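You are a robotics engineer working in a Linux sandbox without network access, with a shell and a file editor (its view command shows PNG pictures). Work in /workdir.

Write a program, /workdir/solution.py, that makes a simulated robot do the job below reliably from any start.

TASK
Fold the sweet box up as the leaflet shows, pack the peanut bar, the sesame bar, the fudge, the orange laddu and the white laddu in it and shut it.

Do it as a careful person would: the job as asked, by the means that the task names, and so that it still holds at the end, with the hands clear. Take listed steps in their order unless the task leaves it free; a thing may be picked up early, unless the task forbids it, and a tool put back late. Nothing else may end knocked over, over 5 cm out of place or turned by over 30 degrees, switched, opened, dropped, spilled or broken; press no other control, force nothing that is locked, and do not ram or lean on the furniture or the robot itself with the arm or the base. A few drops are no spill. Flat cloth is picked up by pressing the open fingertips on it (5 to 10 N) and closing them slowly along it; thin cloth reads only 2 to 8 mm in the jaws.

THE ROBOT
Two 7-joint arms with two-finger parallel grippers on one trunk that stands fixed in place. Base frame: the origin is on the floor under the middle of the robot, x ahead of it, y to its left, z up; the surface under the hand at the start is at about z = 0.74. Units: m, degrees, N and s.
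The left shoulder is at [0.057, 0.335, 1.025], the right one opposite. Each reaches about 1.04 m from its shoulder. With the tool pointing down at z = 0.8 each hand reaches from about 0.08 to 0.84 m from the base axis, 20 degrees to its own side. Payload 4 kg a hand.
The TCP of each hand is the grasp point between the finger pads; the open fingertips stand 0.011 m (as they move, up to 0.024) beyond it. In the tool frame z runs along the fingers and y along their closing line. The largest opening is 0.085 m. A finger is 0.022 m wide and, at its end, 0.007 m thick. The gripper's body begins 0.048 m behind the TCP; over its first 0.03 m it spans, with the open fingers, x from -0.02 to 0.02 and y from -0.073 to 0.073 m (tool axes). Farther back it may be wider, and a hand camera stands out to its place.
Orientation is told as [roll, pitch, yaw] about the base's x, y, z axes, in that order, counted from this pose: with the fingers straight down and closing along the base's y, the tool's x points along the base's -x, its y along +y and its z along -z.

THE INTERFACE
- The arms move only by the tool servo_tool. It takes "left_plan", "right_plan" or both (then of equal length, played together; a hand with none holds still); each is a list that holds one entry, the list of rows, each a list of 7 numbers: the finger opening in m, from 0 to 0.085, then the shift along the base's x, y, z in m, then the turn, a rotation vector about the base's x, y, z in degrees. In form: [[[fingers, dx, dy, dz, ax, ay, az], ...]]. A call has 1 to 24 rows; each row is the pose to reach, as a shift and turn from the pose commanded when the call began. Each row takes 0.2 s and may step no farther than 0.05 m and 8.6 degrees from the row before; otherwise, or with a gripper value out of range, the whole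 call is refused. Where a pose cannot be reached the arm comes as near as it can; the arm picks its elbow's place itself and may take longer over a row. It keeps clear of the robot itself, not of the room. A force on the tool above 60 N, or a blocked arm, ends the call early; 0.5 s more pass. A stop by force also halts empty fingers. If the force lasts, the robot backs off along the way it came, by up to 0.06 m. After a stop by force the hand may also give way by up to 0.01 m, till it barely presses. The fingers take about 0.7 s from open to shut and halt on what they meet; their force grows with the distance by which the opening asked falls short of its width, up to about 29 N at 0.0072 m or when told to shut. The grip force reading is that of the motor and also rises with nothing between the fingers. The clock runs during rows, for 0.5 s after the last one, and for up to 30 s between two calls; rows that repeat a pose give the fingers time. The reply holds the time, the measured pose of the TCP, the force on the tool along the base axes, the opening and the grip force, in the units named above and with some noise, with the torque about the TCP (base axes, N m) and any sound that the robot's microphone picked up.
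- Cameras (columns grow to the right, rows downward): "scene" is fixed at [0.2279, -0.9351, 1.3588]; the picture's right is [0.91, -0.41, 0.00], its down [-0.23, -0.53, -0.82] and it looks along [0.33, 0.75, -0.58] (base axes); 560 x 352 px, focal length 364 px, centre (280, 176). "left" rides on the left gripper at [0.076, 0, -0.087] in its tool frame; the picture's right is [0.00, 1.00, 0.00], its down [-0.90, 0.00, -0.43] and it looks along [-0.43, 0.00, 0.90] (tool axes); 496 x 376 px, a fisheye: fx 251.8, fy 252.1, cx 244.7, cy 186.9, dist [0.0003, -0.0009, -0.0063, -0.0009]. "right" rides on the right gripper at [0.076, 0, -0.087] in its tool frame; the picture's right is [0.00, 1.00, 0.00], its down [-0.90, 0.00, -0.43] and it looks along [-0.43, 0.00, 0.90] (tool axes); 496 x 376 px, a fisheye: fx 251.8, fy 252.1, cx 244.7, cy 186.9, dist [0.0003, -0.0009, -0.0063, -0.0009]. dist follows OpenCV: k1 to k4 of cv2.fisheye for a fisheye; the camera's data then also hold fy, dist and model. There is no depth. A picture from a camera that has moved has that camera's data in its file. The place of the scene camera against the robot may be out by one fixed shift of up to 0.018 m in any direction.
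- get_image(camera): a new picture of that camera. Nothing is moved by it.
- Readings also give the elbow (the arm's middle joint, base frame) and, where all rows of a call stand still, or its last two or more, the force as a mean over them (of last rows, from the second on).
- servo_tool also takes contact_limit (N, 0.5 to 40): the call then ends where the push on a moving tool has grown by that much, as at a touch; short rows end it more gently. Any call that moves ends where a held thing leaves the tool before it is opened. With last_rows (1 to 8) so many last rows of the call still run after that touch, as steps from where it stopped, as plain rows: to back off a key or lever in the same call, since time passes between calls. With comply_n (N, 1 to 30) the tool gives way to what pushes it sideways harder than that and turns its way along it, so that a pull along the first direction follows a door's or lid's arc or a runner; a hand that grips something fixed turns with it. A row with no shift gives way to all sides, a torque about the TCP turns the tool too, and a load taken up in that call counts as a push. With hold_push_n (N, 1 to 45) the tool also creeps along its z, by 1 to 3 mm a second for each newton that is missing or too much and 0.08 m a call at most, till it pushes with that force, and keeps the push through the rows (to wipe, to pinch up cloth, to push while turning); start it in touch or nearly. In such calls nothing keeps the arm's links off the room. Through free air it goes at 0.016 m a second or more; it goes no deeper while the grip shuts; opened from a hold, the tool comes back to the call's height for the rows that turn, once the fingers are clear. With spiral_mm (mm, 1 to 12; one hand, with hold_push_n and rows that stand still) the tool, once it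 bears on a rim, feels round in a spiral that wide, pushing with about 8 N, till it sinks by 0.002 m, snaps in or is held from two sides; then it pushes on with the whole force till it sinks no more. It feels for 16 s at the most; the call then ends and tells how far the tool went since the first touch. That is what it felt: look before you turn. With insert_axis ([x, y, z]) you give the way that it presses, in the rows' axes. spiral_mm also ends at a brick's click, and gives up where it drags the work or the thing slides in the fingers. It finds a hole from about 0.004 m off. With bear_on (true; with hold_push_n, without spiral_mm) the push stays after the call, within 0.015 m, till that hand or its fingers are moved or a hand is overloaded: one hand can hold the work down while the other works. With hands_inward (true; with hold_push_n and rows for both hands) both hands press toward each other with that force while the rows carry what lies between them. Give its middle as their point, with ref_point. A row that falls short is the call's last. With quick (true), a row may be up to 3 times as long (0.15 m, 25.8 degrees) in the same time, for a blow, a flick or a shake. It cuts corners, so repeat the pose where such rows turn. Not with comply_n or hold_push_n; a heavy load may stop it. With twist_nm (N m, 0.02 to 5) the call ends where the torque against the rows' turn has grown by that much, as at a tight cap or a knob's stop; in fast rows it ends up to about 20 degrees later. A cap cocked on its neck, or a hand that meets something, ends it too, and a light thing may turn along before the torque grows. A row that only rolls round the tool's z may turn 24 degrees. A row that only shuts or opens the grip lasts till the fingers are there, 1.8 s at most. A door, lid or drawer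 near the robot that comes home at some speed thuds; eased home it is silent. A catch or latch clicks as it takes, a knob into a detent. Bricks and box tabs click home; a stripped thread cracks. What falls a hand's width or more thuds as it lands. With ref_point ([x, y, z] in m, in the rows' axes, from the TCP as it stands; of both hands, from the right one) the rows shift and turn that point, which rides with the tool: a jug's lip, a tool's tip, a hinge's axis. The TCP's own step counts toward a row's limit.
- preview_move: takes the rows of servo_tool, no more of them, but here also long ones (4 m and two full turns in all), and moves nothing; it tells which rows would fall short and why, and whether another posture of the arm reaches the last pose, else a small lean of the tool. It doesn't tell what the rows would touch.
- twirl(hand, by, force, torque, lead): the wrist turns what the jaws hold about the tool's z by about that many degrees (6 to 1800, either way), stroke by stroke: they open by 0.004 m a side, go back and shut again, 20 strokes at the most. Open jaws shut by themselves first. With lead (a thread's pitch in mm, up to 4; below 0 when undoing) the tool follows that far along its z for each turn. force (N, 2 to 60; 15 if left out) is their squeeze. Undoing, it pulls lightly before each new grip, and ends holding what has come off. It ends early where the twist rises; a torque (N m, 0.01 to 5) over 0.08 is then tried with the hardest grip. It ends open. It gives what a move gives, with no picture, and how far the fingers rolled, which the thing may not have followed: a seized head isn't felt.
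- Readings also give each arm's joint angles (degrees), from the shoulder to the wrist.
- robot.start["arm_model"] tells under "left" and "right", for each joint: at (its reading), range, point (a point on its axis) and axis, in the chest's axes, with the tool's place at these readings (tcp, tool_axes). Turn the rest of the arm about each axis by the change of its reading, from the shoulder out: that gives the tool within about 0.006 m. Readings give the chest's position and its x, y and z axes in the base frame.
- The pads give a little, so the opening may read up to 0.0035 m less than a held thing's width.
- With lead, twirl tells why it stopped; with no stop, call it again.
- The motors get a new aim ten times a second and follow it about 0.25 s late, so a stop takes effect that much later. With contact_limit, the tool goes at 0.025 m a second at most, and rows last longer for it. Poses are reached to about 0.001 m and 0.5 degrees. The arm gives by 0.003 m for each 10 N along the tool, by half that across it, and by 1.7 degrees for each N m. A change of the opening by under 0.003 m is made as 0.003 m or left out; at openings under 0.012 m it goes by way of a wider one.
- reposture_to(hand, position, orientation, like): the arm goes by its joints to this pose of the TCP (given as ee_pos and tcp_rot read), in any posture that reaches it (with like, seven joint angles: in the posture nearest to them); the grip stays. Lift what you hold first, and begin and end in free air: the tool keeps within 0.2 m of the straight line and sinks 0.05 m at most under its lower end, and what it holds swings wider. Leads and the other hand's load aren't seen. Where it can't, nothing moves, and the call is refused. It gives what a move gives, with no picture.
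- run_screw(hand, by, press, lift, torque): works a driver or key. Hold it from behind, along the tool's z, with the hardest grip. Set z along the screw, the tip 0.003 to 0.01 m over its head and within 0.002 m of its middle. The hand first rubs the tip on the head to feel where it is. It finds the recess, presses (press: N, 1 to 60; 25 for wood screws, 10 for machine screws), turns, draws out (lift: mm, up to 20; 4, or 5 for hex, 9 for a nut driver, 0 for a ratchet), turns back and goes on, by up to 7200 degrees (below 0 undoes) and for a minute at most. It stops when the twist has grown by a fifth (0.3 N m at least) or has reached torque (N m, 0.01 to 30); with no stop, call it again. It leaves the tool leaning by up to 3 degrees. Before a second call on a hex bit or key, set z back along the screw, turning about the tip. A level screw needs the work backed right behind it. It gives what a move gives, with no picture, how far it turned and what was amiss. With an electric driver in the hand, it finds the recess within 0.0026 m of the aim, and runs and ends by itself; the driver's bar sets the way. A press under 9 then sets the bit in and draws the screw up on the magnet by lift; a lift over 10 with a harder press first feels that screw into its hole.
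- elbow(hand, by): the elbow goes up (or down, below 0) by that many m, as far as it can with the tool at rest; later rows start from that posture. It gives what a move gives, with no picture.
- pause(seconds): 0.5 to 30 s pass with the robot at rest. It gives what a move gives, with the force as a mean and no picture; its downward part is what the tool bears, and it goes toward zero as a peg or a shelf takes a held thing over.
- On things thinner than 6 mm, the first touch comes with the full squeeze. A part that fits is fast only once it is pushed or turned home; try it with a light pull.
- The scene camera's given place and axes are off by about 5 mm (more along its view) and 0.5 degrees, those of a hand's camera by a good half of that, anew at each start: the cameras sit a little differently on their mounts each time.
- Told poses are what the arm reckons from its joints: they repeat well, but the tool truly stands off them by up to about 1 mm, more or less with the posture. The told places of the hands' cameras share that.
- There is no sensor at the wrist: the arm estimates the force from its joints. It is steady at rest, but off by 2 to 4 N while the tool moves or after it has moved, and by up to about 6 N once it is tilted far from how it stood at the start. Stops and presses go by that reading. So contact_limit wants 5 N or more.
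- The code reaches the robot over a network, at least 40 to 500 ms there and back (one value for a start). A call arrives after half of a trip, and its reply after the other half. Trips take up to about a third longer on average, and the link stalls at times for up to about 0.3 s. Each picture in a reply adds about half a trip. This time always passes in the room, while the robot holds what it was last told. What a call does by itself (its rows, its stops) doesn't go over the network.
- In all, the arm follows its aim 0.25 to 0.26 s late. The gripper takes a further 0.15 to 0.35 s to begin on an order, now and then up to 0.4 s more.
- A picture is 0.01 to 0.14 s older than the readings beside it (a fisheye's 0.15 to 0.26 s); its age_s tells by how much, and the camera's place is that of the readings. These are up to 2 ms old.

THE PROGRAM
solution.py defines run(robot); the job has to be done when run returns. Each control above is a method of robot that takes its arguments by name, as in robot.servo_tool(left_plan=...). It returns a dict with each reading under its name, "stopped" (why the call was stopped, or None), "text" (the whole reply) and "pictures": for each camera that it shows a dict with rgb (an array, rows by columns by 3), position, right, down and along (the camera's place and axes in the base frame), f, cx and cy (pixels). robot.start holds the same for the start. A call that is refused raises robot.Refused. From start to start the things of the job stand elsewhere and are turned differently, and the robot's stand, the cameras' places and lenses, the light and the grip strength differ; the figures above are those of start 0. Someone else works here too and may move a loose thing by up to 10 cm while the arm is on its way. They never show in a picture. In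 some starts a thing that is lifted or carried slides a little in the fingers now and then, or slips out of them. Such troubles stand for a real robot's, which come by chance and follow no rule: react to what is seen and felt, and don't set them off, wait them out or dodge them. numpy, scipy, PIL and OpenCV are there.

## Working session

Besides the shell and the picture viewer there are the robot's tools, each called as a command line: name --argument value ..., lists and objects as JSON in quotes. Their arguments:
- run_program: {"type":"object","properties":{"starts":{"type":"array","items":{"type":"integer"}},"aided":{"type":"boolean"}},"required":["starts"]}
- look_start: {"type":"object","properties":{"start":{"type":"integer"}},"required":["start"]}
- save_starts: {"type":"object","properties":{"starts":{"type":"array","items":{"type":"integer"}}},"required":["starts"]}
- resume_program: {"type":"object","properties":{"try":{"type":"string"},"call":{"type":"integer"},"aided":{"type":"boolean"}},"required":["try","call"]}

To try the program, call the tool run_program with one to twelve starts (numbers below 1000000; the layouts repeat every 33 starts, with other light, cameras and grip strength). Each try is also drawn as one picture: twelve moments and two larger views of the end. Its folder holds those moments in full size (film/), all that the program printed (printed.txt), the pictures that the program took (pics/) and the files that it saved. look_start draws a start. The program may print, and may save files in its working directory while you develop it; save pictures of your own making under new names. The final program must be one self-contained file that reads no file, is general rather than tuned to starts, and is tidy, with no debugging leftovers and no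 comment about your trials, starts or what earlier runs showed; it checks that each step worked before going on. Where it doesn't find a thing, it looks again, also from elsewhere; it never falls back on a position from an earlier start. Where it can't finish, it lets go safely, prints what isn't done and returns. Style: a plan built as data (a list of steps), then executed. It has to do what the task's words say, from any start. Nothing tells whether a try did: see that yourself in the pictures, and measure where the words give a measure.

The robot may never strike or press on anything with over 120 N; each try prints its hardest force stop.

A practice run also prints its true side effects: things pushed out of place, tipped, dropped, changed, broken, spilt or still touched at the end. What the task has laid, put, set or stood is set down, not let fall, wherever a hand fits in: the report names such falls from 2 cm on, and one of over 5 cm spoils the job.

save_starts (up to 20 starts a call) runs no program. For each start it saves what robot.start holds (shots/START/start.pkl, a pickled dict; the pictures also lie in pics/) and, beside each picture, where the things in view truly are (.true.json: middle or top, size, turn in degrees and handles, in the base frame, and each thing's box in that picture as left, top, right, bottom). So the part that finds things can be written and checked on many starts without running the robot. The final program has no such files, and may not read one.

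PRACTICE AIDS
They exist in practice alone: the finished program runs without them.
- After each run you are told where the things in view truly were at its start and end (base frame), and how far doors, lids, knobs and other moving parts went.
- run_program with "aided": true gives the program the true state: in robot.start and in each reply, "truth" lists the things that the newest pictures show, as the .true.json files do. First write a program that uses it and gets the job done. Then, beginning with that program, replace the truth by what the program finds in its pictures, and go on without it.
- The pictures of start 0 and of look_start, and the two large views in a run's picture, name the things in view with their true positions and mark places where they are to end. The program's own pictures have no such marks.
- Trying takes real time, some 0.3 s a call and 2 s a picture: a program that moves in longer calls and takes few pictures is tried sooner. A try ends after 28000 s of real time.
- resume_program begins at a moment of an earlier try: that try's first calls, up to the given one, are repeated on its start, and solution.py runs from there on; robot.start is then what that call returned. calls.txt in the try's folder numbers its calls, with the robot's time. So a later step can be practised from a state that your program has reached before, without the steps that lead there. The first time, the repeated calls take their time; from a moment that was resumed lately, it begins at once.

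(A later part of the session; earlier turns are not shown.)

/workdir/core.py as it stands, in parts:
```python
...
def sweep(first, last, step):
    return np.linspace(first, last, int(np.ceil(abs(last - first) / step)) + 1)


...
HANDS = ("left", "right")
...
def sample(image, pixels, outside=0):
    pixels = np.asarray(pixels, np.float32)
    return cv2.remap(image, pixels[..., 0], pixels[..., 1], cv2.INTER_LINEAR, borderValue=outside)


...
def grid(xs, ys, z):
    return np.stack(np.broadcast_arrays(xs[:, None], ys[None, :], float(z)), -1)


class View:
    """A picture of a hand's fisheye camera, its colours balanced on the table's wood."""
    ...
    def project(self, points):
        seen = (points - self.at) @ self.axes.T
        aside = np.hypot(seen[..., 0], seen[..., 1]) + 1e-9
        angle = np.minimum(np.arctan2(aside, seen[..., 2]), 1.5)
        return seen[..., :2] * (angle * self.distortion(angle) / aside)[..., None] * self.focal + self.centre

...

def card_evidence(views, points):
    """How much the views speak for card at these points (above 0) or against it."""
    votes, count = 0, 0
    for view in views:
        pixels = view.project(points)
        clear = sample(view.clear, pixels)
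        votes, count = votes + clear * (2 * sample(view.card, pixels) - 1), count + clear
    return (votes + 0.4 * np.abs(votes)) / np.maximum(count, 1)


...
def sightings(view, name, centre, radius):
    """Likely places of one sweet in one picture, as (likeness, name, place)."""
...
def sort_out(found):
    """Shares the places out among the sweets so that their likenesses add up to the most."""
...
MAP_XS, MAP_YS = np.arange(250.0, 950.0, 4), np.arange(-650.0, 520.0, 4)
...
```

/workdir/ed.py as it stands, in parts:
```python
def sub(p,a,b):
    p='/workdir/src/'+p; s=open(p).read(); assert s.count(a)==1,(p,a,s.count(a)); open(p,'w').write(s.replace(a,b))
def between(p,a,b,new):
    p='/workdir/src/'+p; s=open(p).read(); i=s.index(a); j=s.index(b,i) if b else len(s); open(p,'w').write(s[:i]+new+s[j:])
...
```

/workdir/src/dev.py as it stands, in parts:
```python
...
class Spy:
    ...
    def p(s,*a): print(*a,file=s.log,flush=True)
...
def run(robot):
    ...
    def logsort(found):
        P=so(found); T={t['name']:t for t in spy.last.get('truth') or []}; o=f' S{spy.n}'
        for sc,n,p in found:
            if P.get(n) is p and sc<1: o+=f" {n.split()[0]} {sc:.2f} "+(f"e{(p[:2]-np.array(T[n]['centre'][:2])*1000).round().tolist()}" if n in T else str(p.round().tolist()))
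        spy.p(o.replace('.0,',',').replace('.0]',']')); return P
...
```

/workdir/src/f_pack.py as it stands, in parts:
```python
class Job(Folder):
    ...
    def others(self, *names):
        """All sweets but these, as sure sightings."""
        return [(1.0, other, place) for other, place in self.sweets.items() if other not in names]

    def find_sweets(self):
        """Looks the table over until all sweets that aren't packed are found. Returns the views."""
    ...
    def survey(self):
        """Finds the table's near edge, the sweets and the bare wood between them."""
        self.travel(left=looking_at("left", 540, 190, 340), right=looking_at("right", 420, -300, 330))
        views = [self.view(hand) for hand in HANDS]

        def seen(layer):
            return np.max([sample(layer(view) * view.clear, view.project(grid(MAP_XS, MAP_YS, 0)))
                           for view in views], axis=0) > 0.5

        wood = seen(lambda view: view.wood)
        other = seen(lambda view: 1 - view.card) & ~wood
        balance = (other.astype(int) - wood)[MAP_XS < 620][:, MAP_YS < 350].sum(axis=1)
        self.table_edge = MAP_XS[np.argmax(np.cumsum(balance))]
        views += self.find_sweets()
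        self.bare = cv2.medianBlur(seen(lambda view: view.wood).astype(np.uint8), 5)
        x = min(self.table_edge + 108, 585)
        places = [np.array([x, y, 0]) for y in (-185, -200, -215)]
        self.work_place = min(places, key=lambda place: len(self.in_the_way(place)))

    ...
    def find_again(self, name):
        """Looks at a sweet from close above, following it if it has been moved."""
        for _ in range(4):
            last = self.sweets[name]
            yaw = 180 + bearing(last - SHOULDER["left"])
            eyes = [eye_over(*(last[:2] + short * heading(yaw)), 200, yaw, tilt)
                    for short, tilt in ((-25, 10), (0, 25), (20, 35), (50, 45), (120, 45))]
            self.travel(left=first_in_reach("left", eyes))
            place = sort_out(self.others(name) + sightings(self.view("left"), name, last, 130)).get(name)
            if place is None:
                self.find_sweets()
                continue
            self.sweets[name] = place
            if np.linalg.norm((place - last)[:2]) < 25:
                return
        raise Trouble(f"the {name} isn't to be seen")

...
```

```bash
cd /workdir && cat > t_edge3.py <<'E'
import pickle,sys,glob
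from core import *
seen=set()
for d in sorted(glob.glob('runs/05[89]_*')+glob.glob('runs/06*_*')+glob.glob('runs/07*_*'),reverse=True):
    s=d.split('start')[-1]
    if s in seen: continue
    try: O=pickle.load(open(d+'/out.pkl','rb')); st=pickle.load(open(d+'/states.pkl','rb')); S=pickle.loads(st[2])
    except Exception: continue
    P=[p for p in O['pics'] if p['step']==1][:2]
    if len(P)<2: continue
    seen.add(s); V=[View(p['hand'],p['pic'],O['gain'][p['hand']],O['errors'][p['hand']]) for p in P]; e=S['table_edge']; o=f'{s:>4} edge {e:.0f}'
    steps=0; bal=0
    for v in V:
        px=v.project(grid(MAP_XS[MAP_XS<620],MAP_YS,0)); rgb=sample(v.rgb,px)+1; ok=sample(v.clear*(1-v.card),px)>.9
        red=np.clip(rgb[...,0]/rgb[...,1],1.1,1.35)
        steps=steps+((red[3:]-red[:-3])*ok[3:]*ok[:-3]).sum(1)
        bal=bal+((1.225-red)*ok).sum(1)
    xs=MAP_XS[:len(steps)]+6; k=np.argmax(steps); far=np.abs(xs-xs[k])>16
    c=np.cumsum(bal); kk=np.argmax(c)
    print(o,xs[k],round(float(steps[k]),1),round(float(steps[far].max()),1),'| cum',MAP_XS[kk])
E
python3 t_edge3.py
```

```text
   6 edge 422 424.0 59.4 6.7 | cum 426.0
  30 edge 474 472.0 48.5 7.4 | cum 474.0
  28 edge 426 424.0 61.8 10.4 | cum 426.0
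  27 edge 422 424.0 43.1 8.2 | cum 426.0
  18 edge 422 428.0 38.9 7.3 | cum 426.0
  17 edge 374 376.0 62.1 7.4 | cum 374.0
  15 edge 422 424.0 32.4 8.6 | cum 426.0
  14 edge 422 424.0 29.2 9.2 | cum 426.0
  13 edge 474 476.0 65.5 13.3 | cum 474.0
  11 edge 426 424.0 46.3 6.1 | cum 426.0
   9 edge 374 376.0 33.2 6.8 | cum 374.0
   8 edge 474 476.0 51.6 11.7 | cum 474.0
   4 edge 470 476.0 54.8 6.4 | cum 474.0
   3 edge 422 424.0 42.9 7.2 | cum 426.0
  12 edge 470 472.0 53.2 10.7 | cum 474.0
  10 edge 374 376.0 30.9 7.9 | cum 374.0
   1 edge 422 424.0 60.7 7.9 | cum 426.0
  20 edge 374 376.0 58.9 6.1 | cum 374.0
   2 edge 406 424.0 59.8 5.2 | cum 422.0
  16 edge 422 424.0 52.3 8.1 | cum 422.0
   0 edge 374 376.0 55.2 4.7 | cum 374.0
  25 edge 478 524.0 34.8 10.6 | cum 522.0
   7 edge 422 424.0 67.0 7.6 | cum 422.0
   5 edge 422 424.0 56.5 6.8 | cum 422.0
```

```bash
cd /workdir && cat src/e_job.py
```

```text
# ----------------------------------------------------------------- the job

TRAVEL_Z = 90
LID_RESTS = [{"back wall": 47.0, "lid": 15.0}, {"back wall": 87.0, "lid": 87.0}]
MAP_XS, MAP_YS = np.arange(250.0, 950.0, 4), np.arange(-650.0, 520.0, 4)


class Bench:
    """The hands and eyes at the table: moving, looking and holding the box down."""

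    def __init__(self, robot):
        self.robot = robot
        self.arms = Arms(robot)
        self.box = Box()
        self.gain = {}
        self.errors = {hand: np.zeros(8) for hand in HANDS}
        self.holding = None
        self.table_edge = None
        self.work_place = None
        self.locked = False

    def move(self, step=42, **paths):
        """Moves the hands through poses of the table frame."""
        stopped = self.arms.move(paths, step)
        require(not stopped, f"a move was stopped: {stopped}")

    def go(self, step=42, **paths):
        """Moves the hands through poses of the box frame."""
        self.move(step, **{hand: [self.box.to_table(q) for q in path] for hand, path in paths.items()})

    def feel_along(self, hand, path, limit):
        """Moves a hand slowly through poses of the box frame. Returns whether it met no such force."""
        return not self.arms.move({hand: [self.box.to_table(q) for q in path]}, 10, contact_limit=limit)

    def travel(self, height=TRAVEL_Z, **goals):
        """Takes the hands up, across and down to poses of the table frame, round each other if need be."""
        if self.holding and self.holding.hand in goals:
            self.holding = None
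        aim = self.arms.aim
        enough = min(25, gap_between(**aim), gap_between(**{**aim, **goals})) - 3
        routes = []
        for aside in (0, 60, 120, 200):
            paths = {}
            for hand, goal in goals.items():
                up, down = (at_height(q, max(q[2], height)) for q in (aim[hand], goal))
                detour = [shifted(q, y=aside * np.sign(SHOULDER[hand][1])) for q in (up, down) if aside]
                paths[hand] = [up, *detour, down, goal, goal]
            routes.append((min(gap_between(**{**aim, **row}) for row in self.arms.rows(paths, 20)), paths))
            if routes[-1][0] >= enough:
                break
        self.move(**max(routes, key=lambda route: route[0])[1])
        for hand in goals:
            self.arms.settle(hand)

    def over(self, height=TRAVEL_Z, **goals):
        """Takes the hands up, across and down to poses of the box frame."""
        self.travel(height, **{hand: self.box.to_table(q) for hand, q in goals.items()})

    def eased(self, hand, q, bend):
        """A pose of the box frame, with only so much of its lean as leaves the wrist bent so far."""
        poses = [pose(*q[:4], q[4:6] * share, q[6]) for share in sweep(1, 0, 0.04)]
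        return next((q for q in poses if wrist_bend(hand, self.box.to_table(q)) > bend), poses[-1])

    def tip(self, hand):
        return self.box.from_table(self.arms.measured(hand))

    def felt(self, hand):
        force = self.arms.force(hand)
        return np.r_[turned(force[:2], -self.box.place[2]), force[2]]

    def picture(self, hand):
        return self.robot.get_image(camera=hand)["pictures"][hand]

    def view(self, hand):
        return View(hand, self.picture(hand), self.gain[hand], self.errors[hand])

    def look(self, *hands, unknown=None):
        """Measures the box anew; `unknown` gives the ranges of the creases that may have changed."""
        box = self.box.seen_in([self.view(hand) for hand in hands], unknown or {})
        require(box.match > 0.42, "the box isn't where it was")
        self.box = box

    def is_shutting(self):
        return bool(self.box.angle["back wall"] > 35)

    def look_around(self):
        """Looks for the box where it was and all over the table. Returns whether it is found."""
        views = [self.view(hand) for hand in HANDS]
        unknown = {name: (0, 96) for name, angle in self.box.angle.items()
                   if angle and "ear" not in name.split() and not (self.locked and name in HELD_BY_TABS)}
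        guesses = [Box(self.box.place, {**self.box.angle, **lid}) for lid in [{}] + LID_RESTS * self.is_shutting()]
        starts = guesses + [guess.sought_in(views, 60) for guess in guesses]
        box = max((start.seen_in(views, unknown) for start in starts), key=lambda box: box.match)
        if box.match > 0.5:
            self.box = box
        return self.box is box

    def find_box(self):
        """Looks for the box from above, and from other places if it isn't seen."""
        x, y = min(self.box.place[0], 600), self.box.place[1]
        more = 130 * self.is_shutting()
        for height, aside in ((290, 0), (290, 70), (370, -70)):
            self.travel(TRAVEL_Z + 1.5 * more,
                        left=looking_at("left", x - 40, max(y + 130, -100) + aside, height + more),
                        right=looking_at("right", x - 40, min(y - 170, -200) + aside, height + more))
            if self.look_around():
                return
        raise Trouble("the box isn't to be seen")

    def hold(self, hold, **others):
        """Presses the box down with one hand; the other one goes to its pose meanwhile."""
        hand = hold.hand
        if self.holding is hold:
            self.over(**others)
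        else:
            touch = self.eased(hand, hold.pose, 16)
            self.over(**{hand: shifted(touch, z=9)}, **others)
            self.go(8, **{hand: [shifted(touch, z=-hold.force / 1.5)]})
        for _ in range(2):
            excess = self.arms.force(hand) - (0, 0, hold.force)
            if np.linalg.norm(excess) < 3.5:
                break
            aim, tip = self.arms.aim[hand], self.arms.measured(hand)
            give = aim[:3] + np.clip(excess / 1.6, -12, 12) - tip[:3]
            give *= min(1, MOST_GIVE / np.linalg.norm(give))
            self.move(5, **{hand: [np.r_[tip[:3] + give, aim[3:]]]})
        require(self.arms.force(hand)[2] > 12 and self.tip(hand)[2] < hold.pose[2] + 5, "the box isn't held down")
        self.holding = hold

    def let_go(self):
        """Opens the fingers, widely where card springs up between them, and draws both hands up and away."""
        self.holding = None
        paths = {}
        for hand in HANDS:
            q = self.arms.measured(hand)
            q[6] = min(q[6] + (16 if self.locked or q[6] < 2 else 60), OPEN)
            away = shifted(q, *(-80 * tool_axes(q)[:, 2]))
            paths[hand] = [q] * 4 + [away if q[2] < 260 and shoulder_bend(hand, away) > 8 else q]
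        self.arms.move(paths, 15)


class Folder(Bench):
    """The steps that fold and shut the box."""

    def prise(self, name):
        """Starts the fold of a flat panel: one hand tips the box up and backs it, the other takes the rim."""
        edge, out = EDGES[name], PANELS[name].out
        hand, helper, stroke = edge.hand, edge.hold.hand, edge.prop.stroke
        prop = edge.prop._replace(pose=self.eased(helper, edge.prop.pose, 22 + 2 * edge.prop.tilt))

        def pads(spots):
            return [pad_at(name, np.array([edge.length - inward, z]), lean, stroke.opening) for inward, z, lean in spots]

        def pinch(share, push=0, opening=0):
            q = on_wall(prop, self.box.angle[prop.wall] - share * prop.tilt, opening)
            return shifted(q, *(push * out), share * prop.lift)

        loose = pinch(0, opening=40)
        self.over(**{hand: pads(stroke.wait)[0], helper: shifted(loose, z=60)})
        self.look(*HANDS)
        self.go(25, **{helper: [loose] * 2 + [pinch(0)] * 3})
        require(1 < self.tip(helper)[6] < 12, f"the {prop.wall} isn't between the fingers")
        if prop.lift < 0:
            self.box.place = np.array([self.table_edge + 52, self.box.place[1], 0])
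        self.go(18, **{helper: [pinch(0), pinch(1)], hand: pads(stroke.wait)})
        self.go(20, **{hand: pads(stroke.enter)})
        self.box.angle[name] = 20.0
        self.go(16, **{hand: pads(stroke.bend), helper: [pinch(1, 9), pinch(1, 9), pinch(0, 9)]})
        self.go(16, **{hand: pads(stroke.leave), helper: [pinch(0)]})
        self.box.place = np.array([self.work_place[0], self.box.place[1], 0])
        self.go(18, **{helper: [pinch(0)] * 2 + [loose] * 4 + [shifted(loose, z=60)] * 2, hand: pads(stroke.leave[-1:])})
        self.look(*HANDS, unknown={name: (0, 60)})

    def fold_up(self, name, fold):
        """Turns a panel up to this angle with the other hand holding the box, and lets it spring back."""
        edge, out = EDGES[name], PANELS[name].out
        if edge.prop and edge.length * sin(self.box.angle[name]) < 8:
            self.prise(name)
        hand, above = edge.hand, pad_at(name, np.array([edge.length + 12, 70]), 4)
        self.hold(edge.hold, **{hand: above})
        self.look(*HANDS)
        if edge.length * sin(self.box.angle[name]) < 6:
            rim = self.box.to_table(pad_at(name, np.array([edge.length, 0]), 0, 0))
            require(rim[0] < self.table_edge - 17, f"the finger doesn't get under the {name}")
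        path = [pad_behind(name, a) for a in sweep(min(self.box.angle[name] - 3, 70), 90, 15)]
        self.go(25, **{hand: [shifted(path[0], *(26 * out), z) for z in (50, 0)]})
        self.go(edge.length / 2, **{hand: [path[0]] + path})
        if fold > 90:
            self.box.angle[name] = 85.0
            self.look(*HANDS, unknown={name: (-21, 96)})
            require(self.box.angle[name] > 45, f"the {name} slipped off the finger")
            self.go(edge.length / 5, **{hand: [pad_behind(name, a) for a in sweep(90, fold, 11)]})
        goal, onward, extra = pad_behind(name, fold), np.r_[-out * sin(fold), cos(fold)], 0
        for _ in range(3 if fold > 150 else 0):
            short = (goal - self.tip(hand))[:3] @ onward
            if short < 2 or extra >= MOST_GIVE:
                break
            extra = min(extra + 2 * short, MOST_GIVE)
            self.go(6, **{hand: [shifted(goal, *(extra * onward))]})
        back = [pad_behind(name, a) for a in sweep(fold, rest_angle(fold) - 15, 20)]
        self.go(16, **{hand: back + [shifted(back[-1], *(12 * out), 10)]})
        self.go(**{hand: [shifted(back[-1], *(12 * out), 55)] * 2})
        self.box.angle[name] = rest_angle(fold)

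    def raise_panel(self, name, fold, least):
        """Folds a panel so far over that it stays up at `least` degrees."""
        for extra in (0, 6):
            self.fold_up(name, fold + extra)
            self.look(*HANDS, unknown={name: (0, 105), **{ear: (-66, 30) for ear in family(name)[1:]}})
            if self.box.angle[name] >= least:
                return
        raise Trouble(f"the {name} doesn't stay up")

    def turn_ear(self, name, hold, yaw, lean, fold, least):
        """Sweeps an ear inward, so far that it stays at `least` degrees."""
        hand = "left" if hold.hand == "right" else "right"
        path = [behind_ear(name, a, yaw, lean) for a in sweep(-60, fold, 15)]
        self.hold(hold, **{hand: at_height(path[0], TRAVEL_Z)})
        self.look(*HANDS)
        self.go(25, **{hand: [at_height(path[0], 70), path[0]]})
        self.go(14, **{hand: path[1:]})
        back = [behind_ear(name, a, yaw, lean) for a in sweep(fold, rest_angle(fold) - 20, 25)]
        self.go(25, **{hand: back[1:] + [at_height(back[-1], TRAVEL_Z)] * 2})
        self.box.angle[name] = rest_angle(fold)
        self.look(*HANDS, unknown={name: (-66, 105)})
        require(self.box.angle[name] >= least, f"the {name} doesn't stay in")

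    def raise_front(self):
        self.prise("front wall")
        require(self.box.angle["front wall"] > 25, "the front wall stays flat")

    def roll_over(self):
        """Stands the front wall up and rolls the inner wall over the ears, which get time to slip out of its way."""
        half_rolled = self.box.angle["wall top"] + self.box.angle["inner wall"] > 45
        if half_rolled:
            path = [shifted(backing_front(54, 71, 42), y=short) for short in (50, 35, -5)]
        else:
            path = [rolling(a, 0) for a in sweep(max(self.box.angle["front wall"] - 14, 18), 90, 10)]
        self.hold(RIGHT_ON_FLOOR, left=shifted(path[0], y=25, z=50))
        self.look(*HANDS)
        self.go(20, left=[shifted(path[0], y=12)] + path)
        if not half_rolled:
            self.go(7, left=[rolling(90, a) for a in sweep(0, 90, 15)] + [rolling(90, 90)] * 3)
        self.box.angle.update({"front wall": 48.0, "wall top": 35.0, "inner wall": 55.0})
        self.go(4, left=[backing_front(56, 42, 22)] + [backing_front(56, 23, 15)] * 5
                + [backing_front(64, 15, 5)] * 3 + [backing_front(75, 16, 0)] * 2)

    def roll_in(self):
        """Rolls the inner wall over, squeezes it to its slots and presses it down until both tabs have clicked."""
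        if self.box.angle["front wall"] < 75:
            self.arms.clicks = 0
            self.roll_over()
        else:
            self.hold(RIGHT_ON_FLOOR, left=astride_front(88, 70, 44))
            self.look(*HANDS)
            self.go(12, left=[astride_front(88, 12, 44)])
        self.go(3, left=[astride_front(*squeeze) for squeeze in ((85, 11, 26), (88, 12, 18), (91, 13, 10))])
        for z in (14, 17, 20):
            self.go(3, left=[astride_front(93.5, z, 0)] * 6)
            if self.tip("left")[6] < 10.2:
                break
        require(7.5 < self.tip("left")[6] < 11, "the inner wall didn't reach its slots")
        on_top = pose(-62, 90.5, 56, 0, (-12, -7))
        self.over(75, right=shifted(on_top, z=14))
        for deeper, opening in ((7, 0), (13, 7), (19, 7), (7, 0), (21, 8), (21, 13), (21, 0)):
            if self.arms.clicks < 2:
                self.go(5, left=[astride_front(93.5, 8, opening)], right=[shifted(on_top, z=-deeper)] * 5)
        self.over(right=pose(-30, -60, 110, -45, (7, -10)))
        self.go(25, left=[astride_front(93.5, 14, 32)] * 4 + [astride_front(93.5, TRAVEL_Z, 32)])
        self.box.angle.update(HELD_BY_TABS)
        self.look(*HANDS, unknown={"front wall": (30, 93)})
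        require(self.arms.clicks and self.box.angle["front wall"] > 75, "the tabs don't hold")
        self.locked = True

    def raise_back(self):
        """Takes the flap and swings the back wall upright, so that it stays off the table."""
        self.hold(LEFT_IN_TRAY, right=on_flap(0, 55, -60, 45))
        self.look(*HANDS, unknown={"back wall": (0, 45), "flap": (15, 90)})
        back, flap = max(self.box.angle["back wall"], 0), self.box.angle["flap"] + 6
        self.go(25, right=[on_flap(back, flap, -30, 40), on_flap(back, flap, 17, 40)] + [on_flap(back, flap, 18, 0)] * 3)
        require(1.5 < self.tip("right")[6] < 6, "the flap isn't between the fingers")
        self.go(25, right=[on_flap(a, np.interp(a, (0, 90), (flap, 42)), 18, 0) for a in sweep(back, 96, 6)])
        self.go(25, right=[on_flap(a, 45, 18, 0) for a in sweep(90, 42, 6)])
        self.go(right=[on_flap(42, 45, 18, 45)] * 4 + [on_flap(42, 45, -30, 45)] * 2)
        self.box.angle["back wall"] = 24.0
        self.look(*HANDS, unknown={"back wall": (0, 60), "lid": (-12, 30), "flap": (15, 90)})
        require(self.lid_slope() > 15, "the back wall has sunk back to the table")

    def lid_slope(self):
        """How steeply the open lid's end stands over the back wall's foot."""
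        y, z = along_lid(self.box.angle["back wall"], self.box.angle["lid"], LID_LENGTH)
        return np.degrees(np.arctan2(z, -WALL_Y - y))

    def gape(self):
        return 180 - self.box.angle["back wall"] - self.box.angle["lid"]

    def swing_lid(self):
        """Swings the open lid over, until the right hand holds it astride with the back wall."""
        slope = self.lid_slope()
        under = behind_lid(slope, 0, 165, 60, gap=16)
        self.go(right=[shifted(under, y=-70, z=20), under])
        self.box.angle.update({"back wall": 90.0, "lid": 43.0})
        rising = [behind_lid(a, 0, np.interp(a, (40, 90), (165, 140)), np.interp(a, (40, 90), (60, 55)),
                             gap=np.interp(a, (slope, slope + 20), (10, 0))) for a in sweep(slope, 90, 6)]
        self.go(25, right=rising + [behind_lid(90, a, 140, 55) for a in (8, 16, 24, 30)])
        self.go(12, right=[behind_lid(90, 30 + 10 * k, 140 - 55 * k, 55, min(1, 1.5 * k) * OPEN)
                           for k in sweep(0.1, 1, 0.1)] + [astride_lid(45)] * 2)
        self.look("left")
        require(self.feel_along("right", [astride_lid(gape) for gape in sweep(45, 24, 5)], 18),
                "a wing has caught on the tray")

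    def tuck_flap(self):
        """Bends the flap in with the left fingers as a fence while the lid comes down. Returns whether it is inside."""
        self.go(10, right=[astride_lid(24)])
        self.go(left=[pose(0, 160, 70, 90, (0, 40), 40), before_flap(160, 105), before_flap(135, 105)])
        self.box.angle.update({"back wall": 90.0, "lid": 65.0})
        self.look("left", unknown={"lid": (45, 90), "flap": (15, 90)})
        self.go(8, left=[before_flap(116, 103), before_flap(103, 88), before_flap(91, 74, 5)])
        self.go(6, left=[before_flap(84, 58.5, 12)], right=[astride_lid(19)])
        self.go(6, right=[astride_lid(gape) for gape in (15, 12, 9)])
        self.go(10, left=[before_flap(115, 59, 12), before_flap(125, 105), before_flap(125, 105)])
        self.box.angle.update({"lid": 82.0, "flap": 95.0})
        self.look("left", unknown={"lid": (60, 93), "flap": (15, 99)})
        return self.box.angle["flap"] > 75 and self.gape() < 13

    def shut_lid(self):
        """Brings the lid over against the left hand as a stop, tucks the flap in and presses it home."""
        stop = self.eased("left", pose(0, 107, 38, 90, (0, 45), 60), 13)
        self.over(200, left=shifted(stop, y=40, z=120), right=pose(0, -420, 200, -180, (0, -25)))
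        self.go(left=[shifted(stop, y=25, z=40)])
        self.look(*HANDS)
        self.go(left=[shifted(stop, y=10), stop])
        if self.gape() > 45:
            self.swing_lid()
        else:
            self.go(25, right=[shifted(astride_lid(45), y=-50, z=45), astride_lid(45)])
        require(any(self.tuck_flap() for _ in range(3)), "the flap isn't inside")
        self.go(left=[before_flap(73, 100, 6)], right=[astride_lid(7)])
        require(self.feel_along("left", [before_flap(73, 52, 6)], 14), "the lid doesn't go down")
        self.go(20, left=[before_flap(73, 100, 6)], right=[shifted(astride_lid(7), y=-30, z=45)])
        self.over(left=eye_over(0, 130, 250, 180), right=eye_over(30, -190, 250, -180, 12))
        self.box.angle.update({"lid": 90.0, "flap": 90.0})
        self.look(*HANDS, unknown={"lid": (45, 93)})
        require(self.gape() < 4, "the lid has come up again")
```

```bash
cd /workdir && cat src/a_arms.py src/d_paths.py; cat mk.py
```

```text
"""Folds the sweet box, packs the five sweets in it and shuts it.

Lengths are in mm and angles in degrees. The table frame is the robot's base
frame with z = 0 on the table top. The box frame has its origin under the
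middle of the box's floor, y toward the front wall and the lid at -y.

A hand pose is (x, y, z, yaw, lean x, lean y, opening): the point between the
fingertips, the turn about the tool, and the way that the wrist leans.
"""
import itertools
import re
from collections import namedtuple

import cv2
import numpy as np
from scipy.optimize import least_squares
from scipy.spatial.transform import Rotation


class Trouble(Exception):
    """A step did not come off."""


def require(condition, complaint):
    if not condition:
        raise Trouble(complaint)


def sin(angle):
    return np.sin(np.radians(angle))


def cos(angle):
    return np.cos(np.radians(angle))


def heading(angle):
    return np.array([cos(angle), sin(angle)])


def bearing(way):
    return np.degrees(np.arctan2(way[1], way[0]))


def wrap(angle, period=360):
    return (angle + period / 2) % period - period / 2


def turned(points, angle):
    return np.asarray(points, float) @ np.array([heading(angle), heading(angle + 90)])


def rotation(vector):
    return cv2.Rodrigues(np.radians(np.asarray(vector, float)))[0]


def sweep(first, last, step):
    return np.linspace(first, last, int(np.ceil(abs(last - first) / step)) + 1)


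# ---------------------------------------------------------------- the arms

HANDS = ("left", "right")
TABLE_ORIGIN = np.array([0.0, 0.0, 740.0])
SHOULDER = {"left": np.array([60.0, 330.0, 285.0]), "right": np.array([60.0, -330.0, 285.0])}
UPPER_ARM, FOREARM, WRIST_TO_TCP = 421.0, 314.0, 310.0
WRIST_RANGE = (260.0, 718.0)
ELBOW_OUT = [-30, 36, -66, 84, 33, 80, 144]
TOOL_DOWN = np.diag([-1.0, 1.0, -1.0])
OPEN = 85.0
FINGER_HALF_WIDTH = 11.0
FINGER_THICKNESS = 6.5
ROW_SHIFT, ROW_TURN, ROWS_PER_CALL = 46.0, 8.3, 24
MOST_GIVE = 24.0


def pose(x, y, z, yaw=0, lean=(0, 0), opening=0):
    return np.array([x, y, z, yaw, *lean, opening], float)


def shifted(q, x=0, y=0, z=0, opening=None):
    return np.r_[q[:3] + (x, y, z), q[3:6], q[6] if opening is None else opening]


def at_height(q, z):
    return shifted(q, z=z - q[2])


def tool_axes(q):
    return rotation((-q[5], q[4], 0)) @ rotation((0, 0, q[3])) @ TOOL_DOWN


def attitude(turn, about):
    """The yaw (near `about`) and the lean of a tool that is turned so from pointing down."""
    up = turn[:, 2]
    lean = up[:2] / max(np.hypot(*up[:2]), 1e-9) * np.degrees(np.arccos(min(up[2], 1)))
    level = rotation((lean[1], -lean[0], 0)) @ turn
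    return about + wrap(bearing(level[:, 0]) - about), lean


def tip_length(opening):
    """How far the fingertips stand beyond the TCP; they swing on links."""
    return np.sqrt(57.5 ** 2 - (opening / 2 - 5.7) ** 2) - 33


def tcp_of(q):
    return q[:3] - tool_axes(q)[:, 2] * tip_length(q[6])


def wrist_of(hand, q):
    """The way from the shoulder to the wrist."""
    return tcp_of(q) - WRIST_TO_TCP * tool_axes(q)[:, 2] - SHOULDER[hand]


def stretch(hand, q):
    return np.linalg.norm(wrist_of(hand, q))


def corner(side, other_side, opposite):
    """The angle between two sides of a triangle."""
    return np.degrees(np.arccos(np.clip((side ** 2 + other_side ** 2 - opposite ** 2) / (2 * side * other_side), -1, 1)))


def wrist_bend(hand, q):
    """The least angle between forearm and tool, wherever the elbow is. A straight wrist may spin round."""
    span = stretch(hand, q)
    return np.degrees(np.arccos(tool_axes(q)[:, 2] @ wrist_of(hand, q) / span)) - corner(FOREARM, span, UPPER_ARM)


def shoulder_bend(hand, q):
    """The least angle of the upper arm from upright, wherever the elbow is. An upright one may spin round."""
    span = stretch(hand, q)
    return np.degrees(np.arccos(wrist_of(hand, q)[2] / span)) - corner(UPPER_ARM, span, FOREARM)


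def reaches(hand, *poses):
    return all(WRIST_RANGE[0] < stretch(hand, q) < WRIST_RANGE[1] for q in poses)


def first_in_reach(hand, poses):
    """The first of the poses that the hand reaches with ease, or else the last."""
    return next((q for q in poses if stretch(hand, q) < WRIST_RANGE[1] - 10), poses[-1])


def at_arms_length(x, distance):
    """The y at which a point at this x lies so far to the right of the left shoulder."""
    return SHOULDER["left"][1] - np.sqrt(distance ** 2 - (x - SHOULDER["left"][0]) ** 2)


def wrist_turns(hand, q):
    """Whether the last joint has this yaw well within its range."""
    return abs(abs(q[3] - bearing(q[:3] - SHOULDER[hand])) - 155) < 147


def hand_balls(q):
    """Balls that cover the fingers, the camera and the wrist: their centres and radii."""
    half = q[6] / 2
    balls = [(0, 0, back, radius) for back, radius in ((100, 38), (140, 45), (190, 47), (240, 47), (290, 50), (335, 60))]
    for x, y, back, radius in ((0, half + 3, 8, 12), (0, half + 3, 28, 12), (0, half + 16, 52, 16),
                               (0, 30 + 0.66 * half, 75, 18), (0, 45, 100, 20), (80, 25, 115, 28)):
        balls += [(x, y, back, radius), (x, -y, back, radius)]
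    balls = np.array(balls)
    return balls[:, :3] * (1, 1, -1) @ tool_axes(q).T + q[:3], balls[:, 3]


def gap_between(left, right):
    (a, a_radii), (b, b_radii) = hand_balls(left), hand_balls(right)
    return np.min(np.linalg.norm(a[:, None] - b, axis=2) - a_radii[:, None] - b_radii)


class Arms:
    """Moves the hands through poses of the table frame."""

    def __init__(self, robot):
        self.robot = robot
        self.reading = robot.start
        self.aim = {hand: self.measured(hand) for hand in HANDS}
        self.clicks = 0

    def get_ready(self):
        """Brings both arms into a posture that leaves their joints room for the whole job."""
        for hand, y in zip(HANDS, (0.25, -0.25)):
            self.reading = self.robot.reposture_to(hand=hand, position=[0.5, y, 1.02], orientation=[0, 0, 0],
                                                   like=ELBOW_OUT)
            self.aim[hand] = self.measured(hand)

    def is_twisted(self):
        """Whether a shoulder, an elbow or a wrist has swung over to its other side."""
        strayed = np.abs(np.subtract([self.reading[hand + "_joint angles"] for hand in HANDS], ELBOW_OUT))
        return np.any(strayed[:, [1, 2, 4, 5]] > (66, 120, 120, 80))

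    def measured(self, hand, opening=None):
        reading = self.reading
        if opening is None:
            opening = min(OPEN, 1000 * reading[hand + "_width"])
        turn = Rotation.from_euler("xyz", reading[hand + "_tcp_rot"], degrees=True).as_matrix()
        about = (reading[hand + "_joint angles"][6] - 135) * (1 if hand == "right" else -1)
        tcp = 1000 * np.array(reading[hand + "_ee_pos"]) - TABLE_ORIGIN
        return pose(*(tcp - turn[:, 2] * tip_length(opening)), *attitude(turn, about), opening)

    def settle(self, hand):
        """Takes up, in free air, an error that a stop under load has left in the aim."""
        goal = self.aim[hand]
        for at_rest in (False, True):
            here = self.measured(hand, goal[6])
            if np.linalg.norm((here - goal)[:3]) > 2.2:
                self.aim[hand] = here if at_rest else goal
                self.move({hand: [goal] * 2})

    def force(self, hand):
        return np.array(self.reading[hand + "_contact_force"])

    def grip_force(self, hand):
        return self.reading[hand + "_gripper_force"]

    def rows(self, paths, step):
        """Cuts the paths, which are played side by side, into rows short enough."""
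        rows = [{hand: self.aim[hand] for hand in paths}]
        for i in range(max(map(len, paths.values()))):
            legs = {hand: (rows[-1][hand], path[min(i, len(path) - 1)]) for hand, path in paths.items()}
            count = max(max(np.linalg.norm((b - a)[:3]) / step,
                            np.linalg.norm(tcp_of(b) - tcp_of(a)) / ROW_SHIFT,
                            (abs(b[3] - a[3]) + np.linalg.norm((b - a)[4:6])) / ROW_TURN)
                        for a, b in legs.values())
            count = max(1, int(np.ceil(count - 1e-6)))
            rows += [{hand: a + (b - a) * (k + 1) / count for hand, (a, b) in legs.items()}
                     for k in range(count)]
        return rows[1:]

    def move(self, paths, step=42, **options):
        """Plays the paths, at most `step` a row. Returns why it was stopped, or None."""
        rows = self.rows(paths, step)
        while rows:
            batch, before = rows[:ROWS_PER_CALL], dict(self.aim)
            plans = {hand + "_plan": [[self.servo_row(hand, row[hand]) for row in batch]] for hand in batch[0]}
            self.reading = self.robot.servo_tool(**plans, **options)
            self.aim.update(batch[-1])
            text, stopped = self.reading["text"], self.reading["stopped"]
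            self.clicks += sum(line.count("click") for line in text.splitlines() if "heard" in line)
            if not stopped and "out of reach" not in text:
                rows = rows[ROWS_PER_CALL:]
                continue
            for hand in HANDS if stopped else paths:
                self.aim[hand] = self.measured(hand, self.aim[hand][6])
            row = re.search(r"stopped in row (\d+)", text)
            if "left the tool" not in text:
                return str(stopped or "out of reach")
            # Card that gives way between the fingers counts as a lost load too: go on, and let the cameras tell.
            rows = [{**before, **rest} for rest in rows[min(int(row[1]) if row else len(batch), len(rows) - 1):]]
        return None

    def servo_row(self, hand, q):
        start = self.aim[hand]
        turn = Rotation.from_matrix(tool_axes(q) @ tool_axes(start).T).as_rotvec(degrees=True)
        return np.r_[np.clip(q[6], 0, OPEN) / 1000, (tcp_of(q) - tcp_of(start)) / 1000, turn].tolist()


# ---------------------------------------------- hand poses, in the box frame

# A hand that presses the box to the table while the other one folds.
Hold = namedtuple("Hold", "hand pose force")
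LEFT_ON_FLOOR = Hold("left", pose(0, 72, 9, 80, (6, 34)), 22)
LEFT_IN_TRAY = Hold("left", pose(0, 45, 9, 90, (0, 35)), 22)
RIGHT_ON_FLOOR = Hold("right", pose(0, -60, 6, -45, (11, -11)), 24)
LEFT_ON_LID = Hold("left", pose(10, -180, 9, 120, (-18, 32)), 24)

# How the outer finger's tip waits, gets under a rim, bends the panel and leaves: (inward of the rim, height, lean).
# A short panel is bent against the inner finger, which presses the card behind the crease down.
# A long one rides up on the shut fingers as on a ramp, so that it doesn't buckle at its other creases.
Stroke = namedtuple("Stroke", "opening wait enter bend leave")
SHORT = Stroke(OPEN, [(-14, 80, 8)], [(-10, 3, 12), (-10, 3, 12), (6, 3, 12)],
               [(16, 3, 12), (16, 3, 12), (17, 1, -1), (20, 13, -8)],
               [(4, 10, 4), (-12, 12, 10), (-12, 70, 4)])
LONG = Stroke(0, [(-20, 85, 50)], [(-18, 14, 50), (-18, 14, 50), (18, 14, 50)],
              [(18, 14, 50)] * 3 + [(31, 32, 50), (43, 47, 50), (59, 57, 50), (77, 62, 50), (87, 63, 50)],
              [(40, 45, 50), (-10, 50, 50), (-10, 95, 40)])

# The other hand pinches a wall and tips the box by it, so that the rim comes off the table.
# It tilts or lifts the wall, or (lift below 0) lowers it beyond the table's edge, like a seesaw.
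Prop = namedtuple("Prop", "wall pose tilt lift stroke")

# A panel's rim, `length` from its crease, where a hand takes it `offset` along the crease.
# One without a prop hangs over the table's edge, and the wrist sways aside to keep off the trunk.
Edge = namedtuple("Edge", "hand length offset yaw hold prop sway", defaults=[None, 0])
EDGES = {
    "near side": Edge("right", 51.2, -14, -270, LEFT_ON_FLOOR, sway=28),
    "far side": Edge("right", 51.2, -16, -270, LEFT_ON_FLOOR,
                     Prop("near side", pose(-SIDE_X, -32, 30, 90, (0, 32)), 10, -9, SHORT)),
    "front wall": Edge("left", 105.9, 72, 90, RIGHT_ON_FLOOR,
                       Prop("far side", pose(SIDE_X, 10, 25, -270, (0, -20)), -6, 40, LONG)),
    "near wing": Edge("right", 41.2, -270, -270, LEFT_ON_LID, sway=-30),
    "far wing": Edge("right", 41.2, -258, -270, LEFT_ON_LID,
                     Prop("near wing", pose(-86.8, -258, 20, 90, (0, 35)), 10, -9, SHORT)),
    "flap": Edge("right", 42.0, -54, -180, LEFT_ON_LID,
                 Prop("near wing", pose(-86.8, -205, 16, 90, (0, 40)), 0, 21, SHORT)),
}


def rest_angle(fold):
    """Where a crease springs back to."""
    return 0.54 * (fold - 9.5)


def on_wall(prop, angle, opening):
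    """The fingers are on both faces of a wall that is folded to this angle."""
    _, hinge, out, _ = PANELS[prop.wall]
    turn, pivot = rotation(np.array([out[1], -out[0], 0]) * (angle - 90)), np.array([*hinge, CARD / 2])
    yaw, lean = attitude(turn @ tool_axes(prop.pose) @ TOOL_DOWN, prop.pose[3])
    return pose(*(pivot + turn @ (prop.pose[:3] - pivot)), yaw, lean, opening)


def pad_at(name, tip, lean, opening=OPEN, sway=0):
    """The outer finger's pad ends at `tip`: so far out from the crease, and so high."""
    panel, edge = PANELS[name], EDGES[name]
    out, z = tip - opening / 2 * heading(-lean)
    spot = panel.hinge + out * panel.out + edge.offset * np.abs(panel.out[::-1])
    turn = rotation((*turned(lean * panel.out, 90), 0)) @ rotation((-sway, 0, 0)) @ rotation((0, 0, edge.yaw))
    return pose(*spot, z, *attitude(turn, edge.yaw), opening)


def pad_behind(name, angle):
    """The pad pushes against the rim and the outer face of a panel."""
    edge = EDGES[name]
    rim = edge.length * heading(angle) + CARD / 2 * (heading(angle - 90) + (0, 1))
    if edge.prop:
        lean, push = np.interp(angle, (60, 90), (11, 0)), np.interp(angle, (0, 15, 45, 90), (10, 15, 14, 3))
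        depth = min(np.interp(angle, (30, 60, 90, 100), (14, 24, 22, 9)), rim[1] - 1.5 if angle < 90 else 99)
    else:
        lean, push = np.interp(angle, (35, 90), (26, 0)), np.interp(angle, (0, 20, 90), (3, 8, 3))
        depth = np.interp(angle, (0, 90, 100), (26, 22, 9))
    tip = rim - depth * heading(max(angle, 90 - lean)) - (push * (angle <= 90), 0)
    return pad_at(name, tip, lean, np.interp(angle, (40, 90), (OPEN, 36)), edge.sway * lean / 26)


def behind_ear(name, angle, yaw, lean):
    """The shut fingers stand against the outer face of an ear of an upright side."""
    sx, sy = PANELS[PANELS[name].parent].out[0], PANELS[name].out[1]
    axes = tool_axes(pose(0, 0, 0, yaw, lean))
    normal = np.array([sx * cos(angle), sy * sin(angle), 0])
    half = np.abs(normal @ axes[:, :2]) @ (FINGER_HALF_WIDTH, FINGER_THICKNESS) + CARD / 2
    touch = np.array([sx * (SIDE_X + 0.5 - 40 * sin(angle)), sy * (EAR_Y + 40 * cos(angle)), 36])
    return pose(*(touch + half * normal + 10 * axes[:, 2]), yaw, lean)


def astride_front(y, z, opening, lean=0):
    return pose(18, y, z, 180, (0, lean), opening)


def rolling(front, roll):
    """The inner fingertip pushes the inner wall over, until that lies level.

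    The hand leans along the push, because a fingertip that is pushed from behind curls in.
    """
    slope = front + roll
    crease = (WALL_Y, CARD / 2) + WALL_HEIGHT * heading(front) + 6.7 * heading(front + roll / 2)
    touch = crease + np.interp(roll, (60, 90), (38, 32.5)) * heading(slope) + CARD / 2 * heading(slope - 90)
    lean, opening = np.interp(slope, (160, 180), (35, 25)), np.interp(slope, (50, 80), (0, 62))
    finger = opening / 2 + (FINGER_THICKNESS if slope + lean < 180 else 0)
    return astride_front(*(touch + finger * heading(-lean)), opening, lean)


def backing_front(y, z, lean):
    """The outer fingertip backs the front wall, and the inner one is at (y, z)."""
    opening = (WALL_Y + 2 - y) / cos(lean)
    return astride_front(*((y, z) + opening / 2 * heading(-lean)), opening, lean)


def along_lid(back, lid, distance):
    """(y, z) of the point of the lid at this distance from its crease."""
    return np.array([-WALL_Y, CARD / 2]) + WALL_HEIGHT * heading(180 - back) + distance * heading(180 - back - lid)


def on_flap(back, flap, depth, opening):
    """The fingers reach so deep over the flap's rim."""
    tip = along_lid(back, 0, LID_LENGTH) + (FLAP_LENGTH - depth) * heading(180 - back - flap)
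    return pose(0, *tip, -180, (0, back + flap - 90), opening)


def behind_lid(back, lid, distance, lean, opening=0, gap=0):
    """The upper finger's tip touches the lid's outer face."""
    touch = along_lid(back, lid, distance) + (CARD / 2 + gap) * heading(270 - back - lid)
    finger = opening / 2 + (FINGER_THICKNESS if back + lid + lean < 180 else 0)
    return pose(0, *(touch - finger * heading(lean)), -180, (0, -lean), opening)


def astride_lid(gape):
    """One finger backs the back wall, the other keeps the lid down to this gape."""
    lean = gape + np.degrees(np.arcsin((17.4 * cos(gape) - 1.5 * sin(gape) - 1.5) / OPEN))
    return pose(0, *((-WALL_Y - CARD / 2, 35) + OPEN / 2 * heading(lean)), -180, (0, -lean), OPEN)


def before_flap(y, z, lean=0):
    return pose(0, y, z, 90, (0, lean), 30)


def eye_over(x, y, z, yaw, tilt=25):
    """The open hand has its camera at this point; at a tilt of 25 it looks straight down."""
    q = pose(0, 0, 0, yaw, tilt * heading(yaw), OPEN)
    return shifted(q, *((x, y, z) - tcp_of(q) - tool_axes(q) @ (76, 0, -87)))


def looking_at(hand, x, y, z):
    """The open hand looks at a spot of the table from this height, as straight down as its shoulder allows."""
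    yaw = 180 * np.sign(SHOULDER[hand][1])
    poses = [eye_over(x + z * sin(slant) / cos(slant), y, z, yaw, 25 - slant) for slant in sweep(0, 30, 2)]
    return next((q for q in poses if shoulder_bend(hand, q) > 12), poses[-1])


def hand_points(q):
    """Points on the fingers, their links and the camera."""
    half = q[6] / 2
    profile = [(11, half + out, back) for out in (0, 7) for back in (0, 12, 24, 37)]
    profile += [(14, half + 16, 41), (14, half + 25, 45), (14, 45 + 0.66 * half, 50), (38, 45, 85)]
    points = [(x * across, side * y, -back) for x, y, back in profile for across in (-1, 0, 1) for side in (-1, 1)]
    points += [(92, y, -92) for y in (-45, -22, 0, 22, 45)]
    return np.array(points) @ tool_axes(q).T + q[:3]


def room_around(q, obstacles):
    """How near the hand passes by the obstacles' top points as it comes straight down to this pose."""
    apart = hand_points(q)[:, None] - obstacles[np.linalg.norm(obstacles[:, :2] - q[:2], axis=1) < 160]
    return np.min(np.linalg.norm(apart[..., :2], axis=2)[apart[..., 2] < 2], initial=99)


#!/usr/bin/env python3
# mk.py final | mk.py [stop=N] [att=N] [res=RUN:STEP] [hook=file]
import sys,glob,pickle,base64,zlib,py_compile
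s=''.join(open(f).read() for f in sorted(glob.glob('/workdir/src/?_*.py')))
open('/workdir/core.py','w').write(s)
if sys.argv[1:]!=['final']:
    o=dict(a.split('=') for a in sys.argv[1:]); st=''
    if 'res' in o:
        r,i=o['res'].split(':'); d=glob.glob(f'/workdir/runs/{r}')[0]; b=pickle.load(open(d+'/states.pkl','rb'))[int(i)]
        st=base64.b64encode(zlib.compress(b)).decode(); print('resume',d.split('/')[-1],'call',pickle.loads(b)['n'])
    s+=open('/workdir/src/dev.py').read()+f"STOP={o.get('stop',99)}\nSTATE={st!r}\n"+(f"ATTEMPTS={o['att']}\n" if 'att' in o else '')+(open(o['hook']).read() if 'hook' in o else '')
open('/workdir/solution.py','w').write(s); py_compile.compile('/workdir/solution.py',doraise=True)
```

```bash
cd /workdir && cat > e.py <<'E'
from ed import *
between(F,'        views = [self.view(hand) for hand in HANDS]\n\n        def seen(layer):','        x = min(self.table_edge + 108, 585)','''        views = [self.view(hand) for hand in HANDS]
        self.table_edge = near_edge(views)
        views += self.find_sweets()
        wood = np.max([sample(view.wood * view.clear, view.project(grid(MAP_XS, MAP_YS, 0))) for view in views], axis=0)
        self.bare = cv2.medianBlur(np.uint8((wood > 0.5) & (MAP_XS > self.table_edge)[:, None]), 5)
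''')
sub(B,'def card_evidence(views, points):','''def near_edge(views):
    """The x at which the floor gives way to the table's redder wood."""
    xs, steps = sweep(250, 618, 4), 0
    for view in views:
        pixels = view.project(grid(xs, sweep(-650, 520, 4), 0))
        rgb, bare = sample(view.rgb, pixels) + 1, sample(view.clear * (1 - view.card), pixels) > 0.9
        redness = np.clip(rgb[..., 0] / rgb[..., 1], 1.1, 1.35)
        steps += np.sum((redness[3:] - redness[:-3]) * bare[3:] * bare[:-3], axis=1)
    return xs[np.argmax(steps)] + 5


def card_evidence(views, points):''')
sub(F,'''            place = sort_out(self.others(name) + sightings(self.view("left"), name, last, 130)).get(name)
''','''            found = [(score + 0.1 * (np.linalg.norm((place - last)[:2]) < 6), name, place)
                     for score, _, place in sightings(self.view("left"), name, last, 130)]
            place = sort_out(self.others(name) + found).get(name)
''')
sub('src/dev.py','if P.get(n) is p and sc<1:','if P.get(n) is p and sc!=1:')
E
cat ed.py; python3 e.py; grep -n -A14 "def survey" src/f_pack.py; ./st 070_start18 9; ./st 070_start30 9
```

```text
def sub(p,a,b):
    p='/workdir/src/'+p; s=open(p).read(); assert s.count(a)==1,(p,a,s.count(a)); open(p,'w').write(s.replace(a,b))
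def between(p,a,b,new):
    p='/workdir/src/'+p; s=open(p).read(); i=s.index(a); j=s.index(b,i) if b else len(s); open(p,'w').write(s[:i]+new+s[j:])
A,B,C,D,E,F='a_arms.py b_box.py c_sweets.py d_paths.py e_job.py f_pack.py'.split()
57:    def survey(self):
58-        """Finds the table's near edge, the sweets and the bare wood between them."""
59-        self.travel(left=looking_at("left", 540, 190, 340), right=looking_at("right", 420, -300, 330))
60-        views = [self.view(hand) for hand in HANDS]
61-        self.table_edge = near_edge(views)
62-        views += self.find_sweets()
63-        wood = np.max([sample(view.wood * view.clear, view.project(grid(MAP_XS, MAP_YS, 0))) for view in views], axis=0)
64-        self.bare = cv2.medianBlur(np.uint8((wood > 0.5) & (MAP_XS > self.table_edge)[:, None]), 5)
65-        x = min(self.table_edge + 108, 585)
66-        places = [np.array([x, y, 0]) for y in (-185, -200, -215)]
67-        self.work_place = min(places, key=lambda place: len(self.in_the_way(place)))
68-
69-    def way_to(self, goal):
70-        """The blank's places as it slides to the goal, turning about its middle."""
71-        middle = np.array([0, -80])
== 9 roll the inner wall in (call 108, t 174)
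V115 0.71 at [ 530.7 -184.5 0.3] err [0.5 0.7 0.3] nbe=2/-38 ffe=72/78 fbe=3/-37
116 roll_over:9 L18,130,76 fl(0 3 -1) fr(-2 0 26) *fw85 *wt5 *nfe88 *ffe89
117 roll_over:11 L18,86,50 w63.2 g2 fl(-1 1 5) fr(-1 0 25) *fw92 *wt56 *iw18 *ns81 *nfe106 *ffe102
118 roll_over:13 L18,87,16 w22.4 g3 fr(-2 -1 26) *fw88 *wt70 *iw91 *ns88 *nfe90 *fs88 *ffe90
119 roll_in:9 L18,92,12 w11.2 g6 fl(1 1 -3) fr(-2 -1 26) *iw108
120 roll_in:11 L18,93,12 w9.1 g28 fl(3 -3 -4) fr(-2 -1 26) *iw111
121 roll_in:16 R-62,91,70
122 roll_in:19 L18,94,12 w9.1 g28 fl(-1 2 6) R-62,91,57 fr(-2 -1 18)
123 roll_in:19 L19,94,12 w9.1 g28 fl(0 2 5) R-61,91,57 fr(-4 -3 31)
124 roll_in:19 L19,94,12 w9.1 g28 fl(0 2 4) R-61,92,57 fr(-5 -5 42) *iw108
125 roll_in:19 L19,94,12 w9.1 g32 fl(0 2 5) R-61,91,57 fr(-1 0 18) *wt73
126 roll_in:19 L17,94,8 w9.1 g21 R-61,92,55 fr(-6 -5 43) *wt92 *iw88
!! 126 heard: click, click
127 roll_in:20 R-30,-59,110
128 roll_in:21 L18,93,90
V130 0.72 at [ 529.2 -181.7 0.1] err [-1.6 1.7 0.2] fw=91/89 ns=92/89 nfe=89/90 nbe=3/-38 fs=89/89 ffe=89/90
== 9 roll the inner wall in (call 102, t 176)
V108 0.83 at [ 582.9 -177.6 -0.1] err [0.5 2.6 0. ] ffe=70/79 fbe=3/-38
109 roll_over:9 L17,129,76 fl(1 3 -2) fr(3 1 20) *fw85 *wt5 *nfe88 *ffe89
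110 roll_over:11 L18,84,51 w63.4 g3 fl(-1 4 6) fr(2 1 20) *fw91 *wt55 *iw18 *ns81 *nfe105 *ffe99
111 roll_over:13 L17,84,17 w23.8 g3 fr(1 0 3) *wt97 *iw59 *ns90 *nfe90 *fs90 *ffe90
!! 111 stopped in row 20 (left hand): the held thing left the tool; the commanded pose is now the measured one
112 roll_over:13 L17,84,17 w23.8 g2 fl(-3 -2 1) R-2,-62,5 fr(-1 0 22)
113 roll_in:9 L18,87,14 w20.2 g29 fl(1 -5 0) fr(-1 0 22) *fw89 *wt86 *iw78
114 roll_in:11 L18,92,14 w9.4 g32 fl(0 -3 1) fr(1 1 22) *wt71 *iw109
115 roll_in:16 R-61,91,69
116 roll_in:19 L19,93,14 w9.4 g33 fl(-3 2 8) R-61,90,57 fr(-1 -4 16) *wt74 *iw106
117 roll_in:19 L20,94,13 w9.7 g10 fl(0 4 7) R-61,91,56 fr(-4 -6 25) *wt83 *iw97
!! 117 heard: click, click
118 roll_in:20 fl(-1 4 8) R-30,-60,109
119 roll_in:21 L18,93,89
V121 0.78 at [ 582.6 -176.5 -0.1] err [-0.6 1.7 -0.1] fw=90/90 ns=91/90 nfe=89/90 fs=91/90 ffe=89/90Traceback (most recent call last):
  File "/workdir/e.py", line 25, in <module>
    sub('src/dev.py','if P.get(n) is p and sc<1:','if P.get(n) is p and sc!=1:')
    ~~~^^^^^^^^^^^^^^^^^^^^^^^^^^^^^^^^^^^^^^^^^^^^^^^^^^^^^^^^^^^^^^^^^^^^^^^^^
  File "/workdir/ed.py", line 2, in sub
    p='/workdir/src/'+p; s=open(p).read(); assert s.count(a)==1,(p,a,s.count(a)); open(p,'w').write(s.replace(a,b))
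                           ~~~~^^^
FileNotFoundError: [Errno 2] No such file or directory: '/workdir/src/src/dev.py'
```

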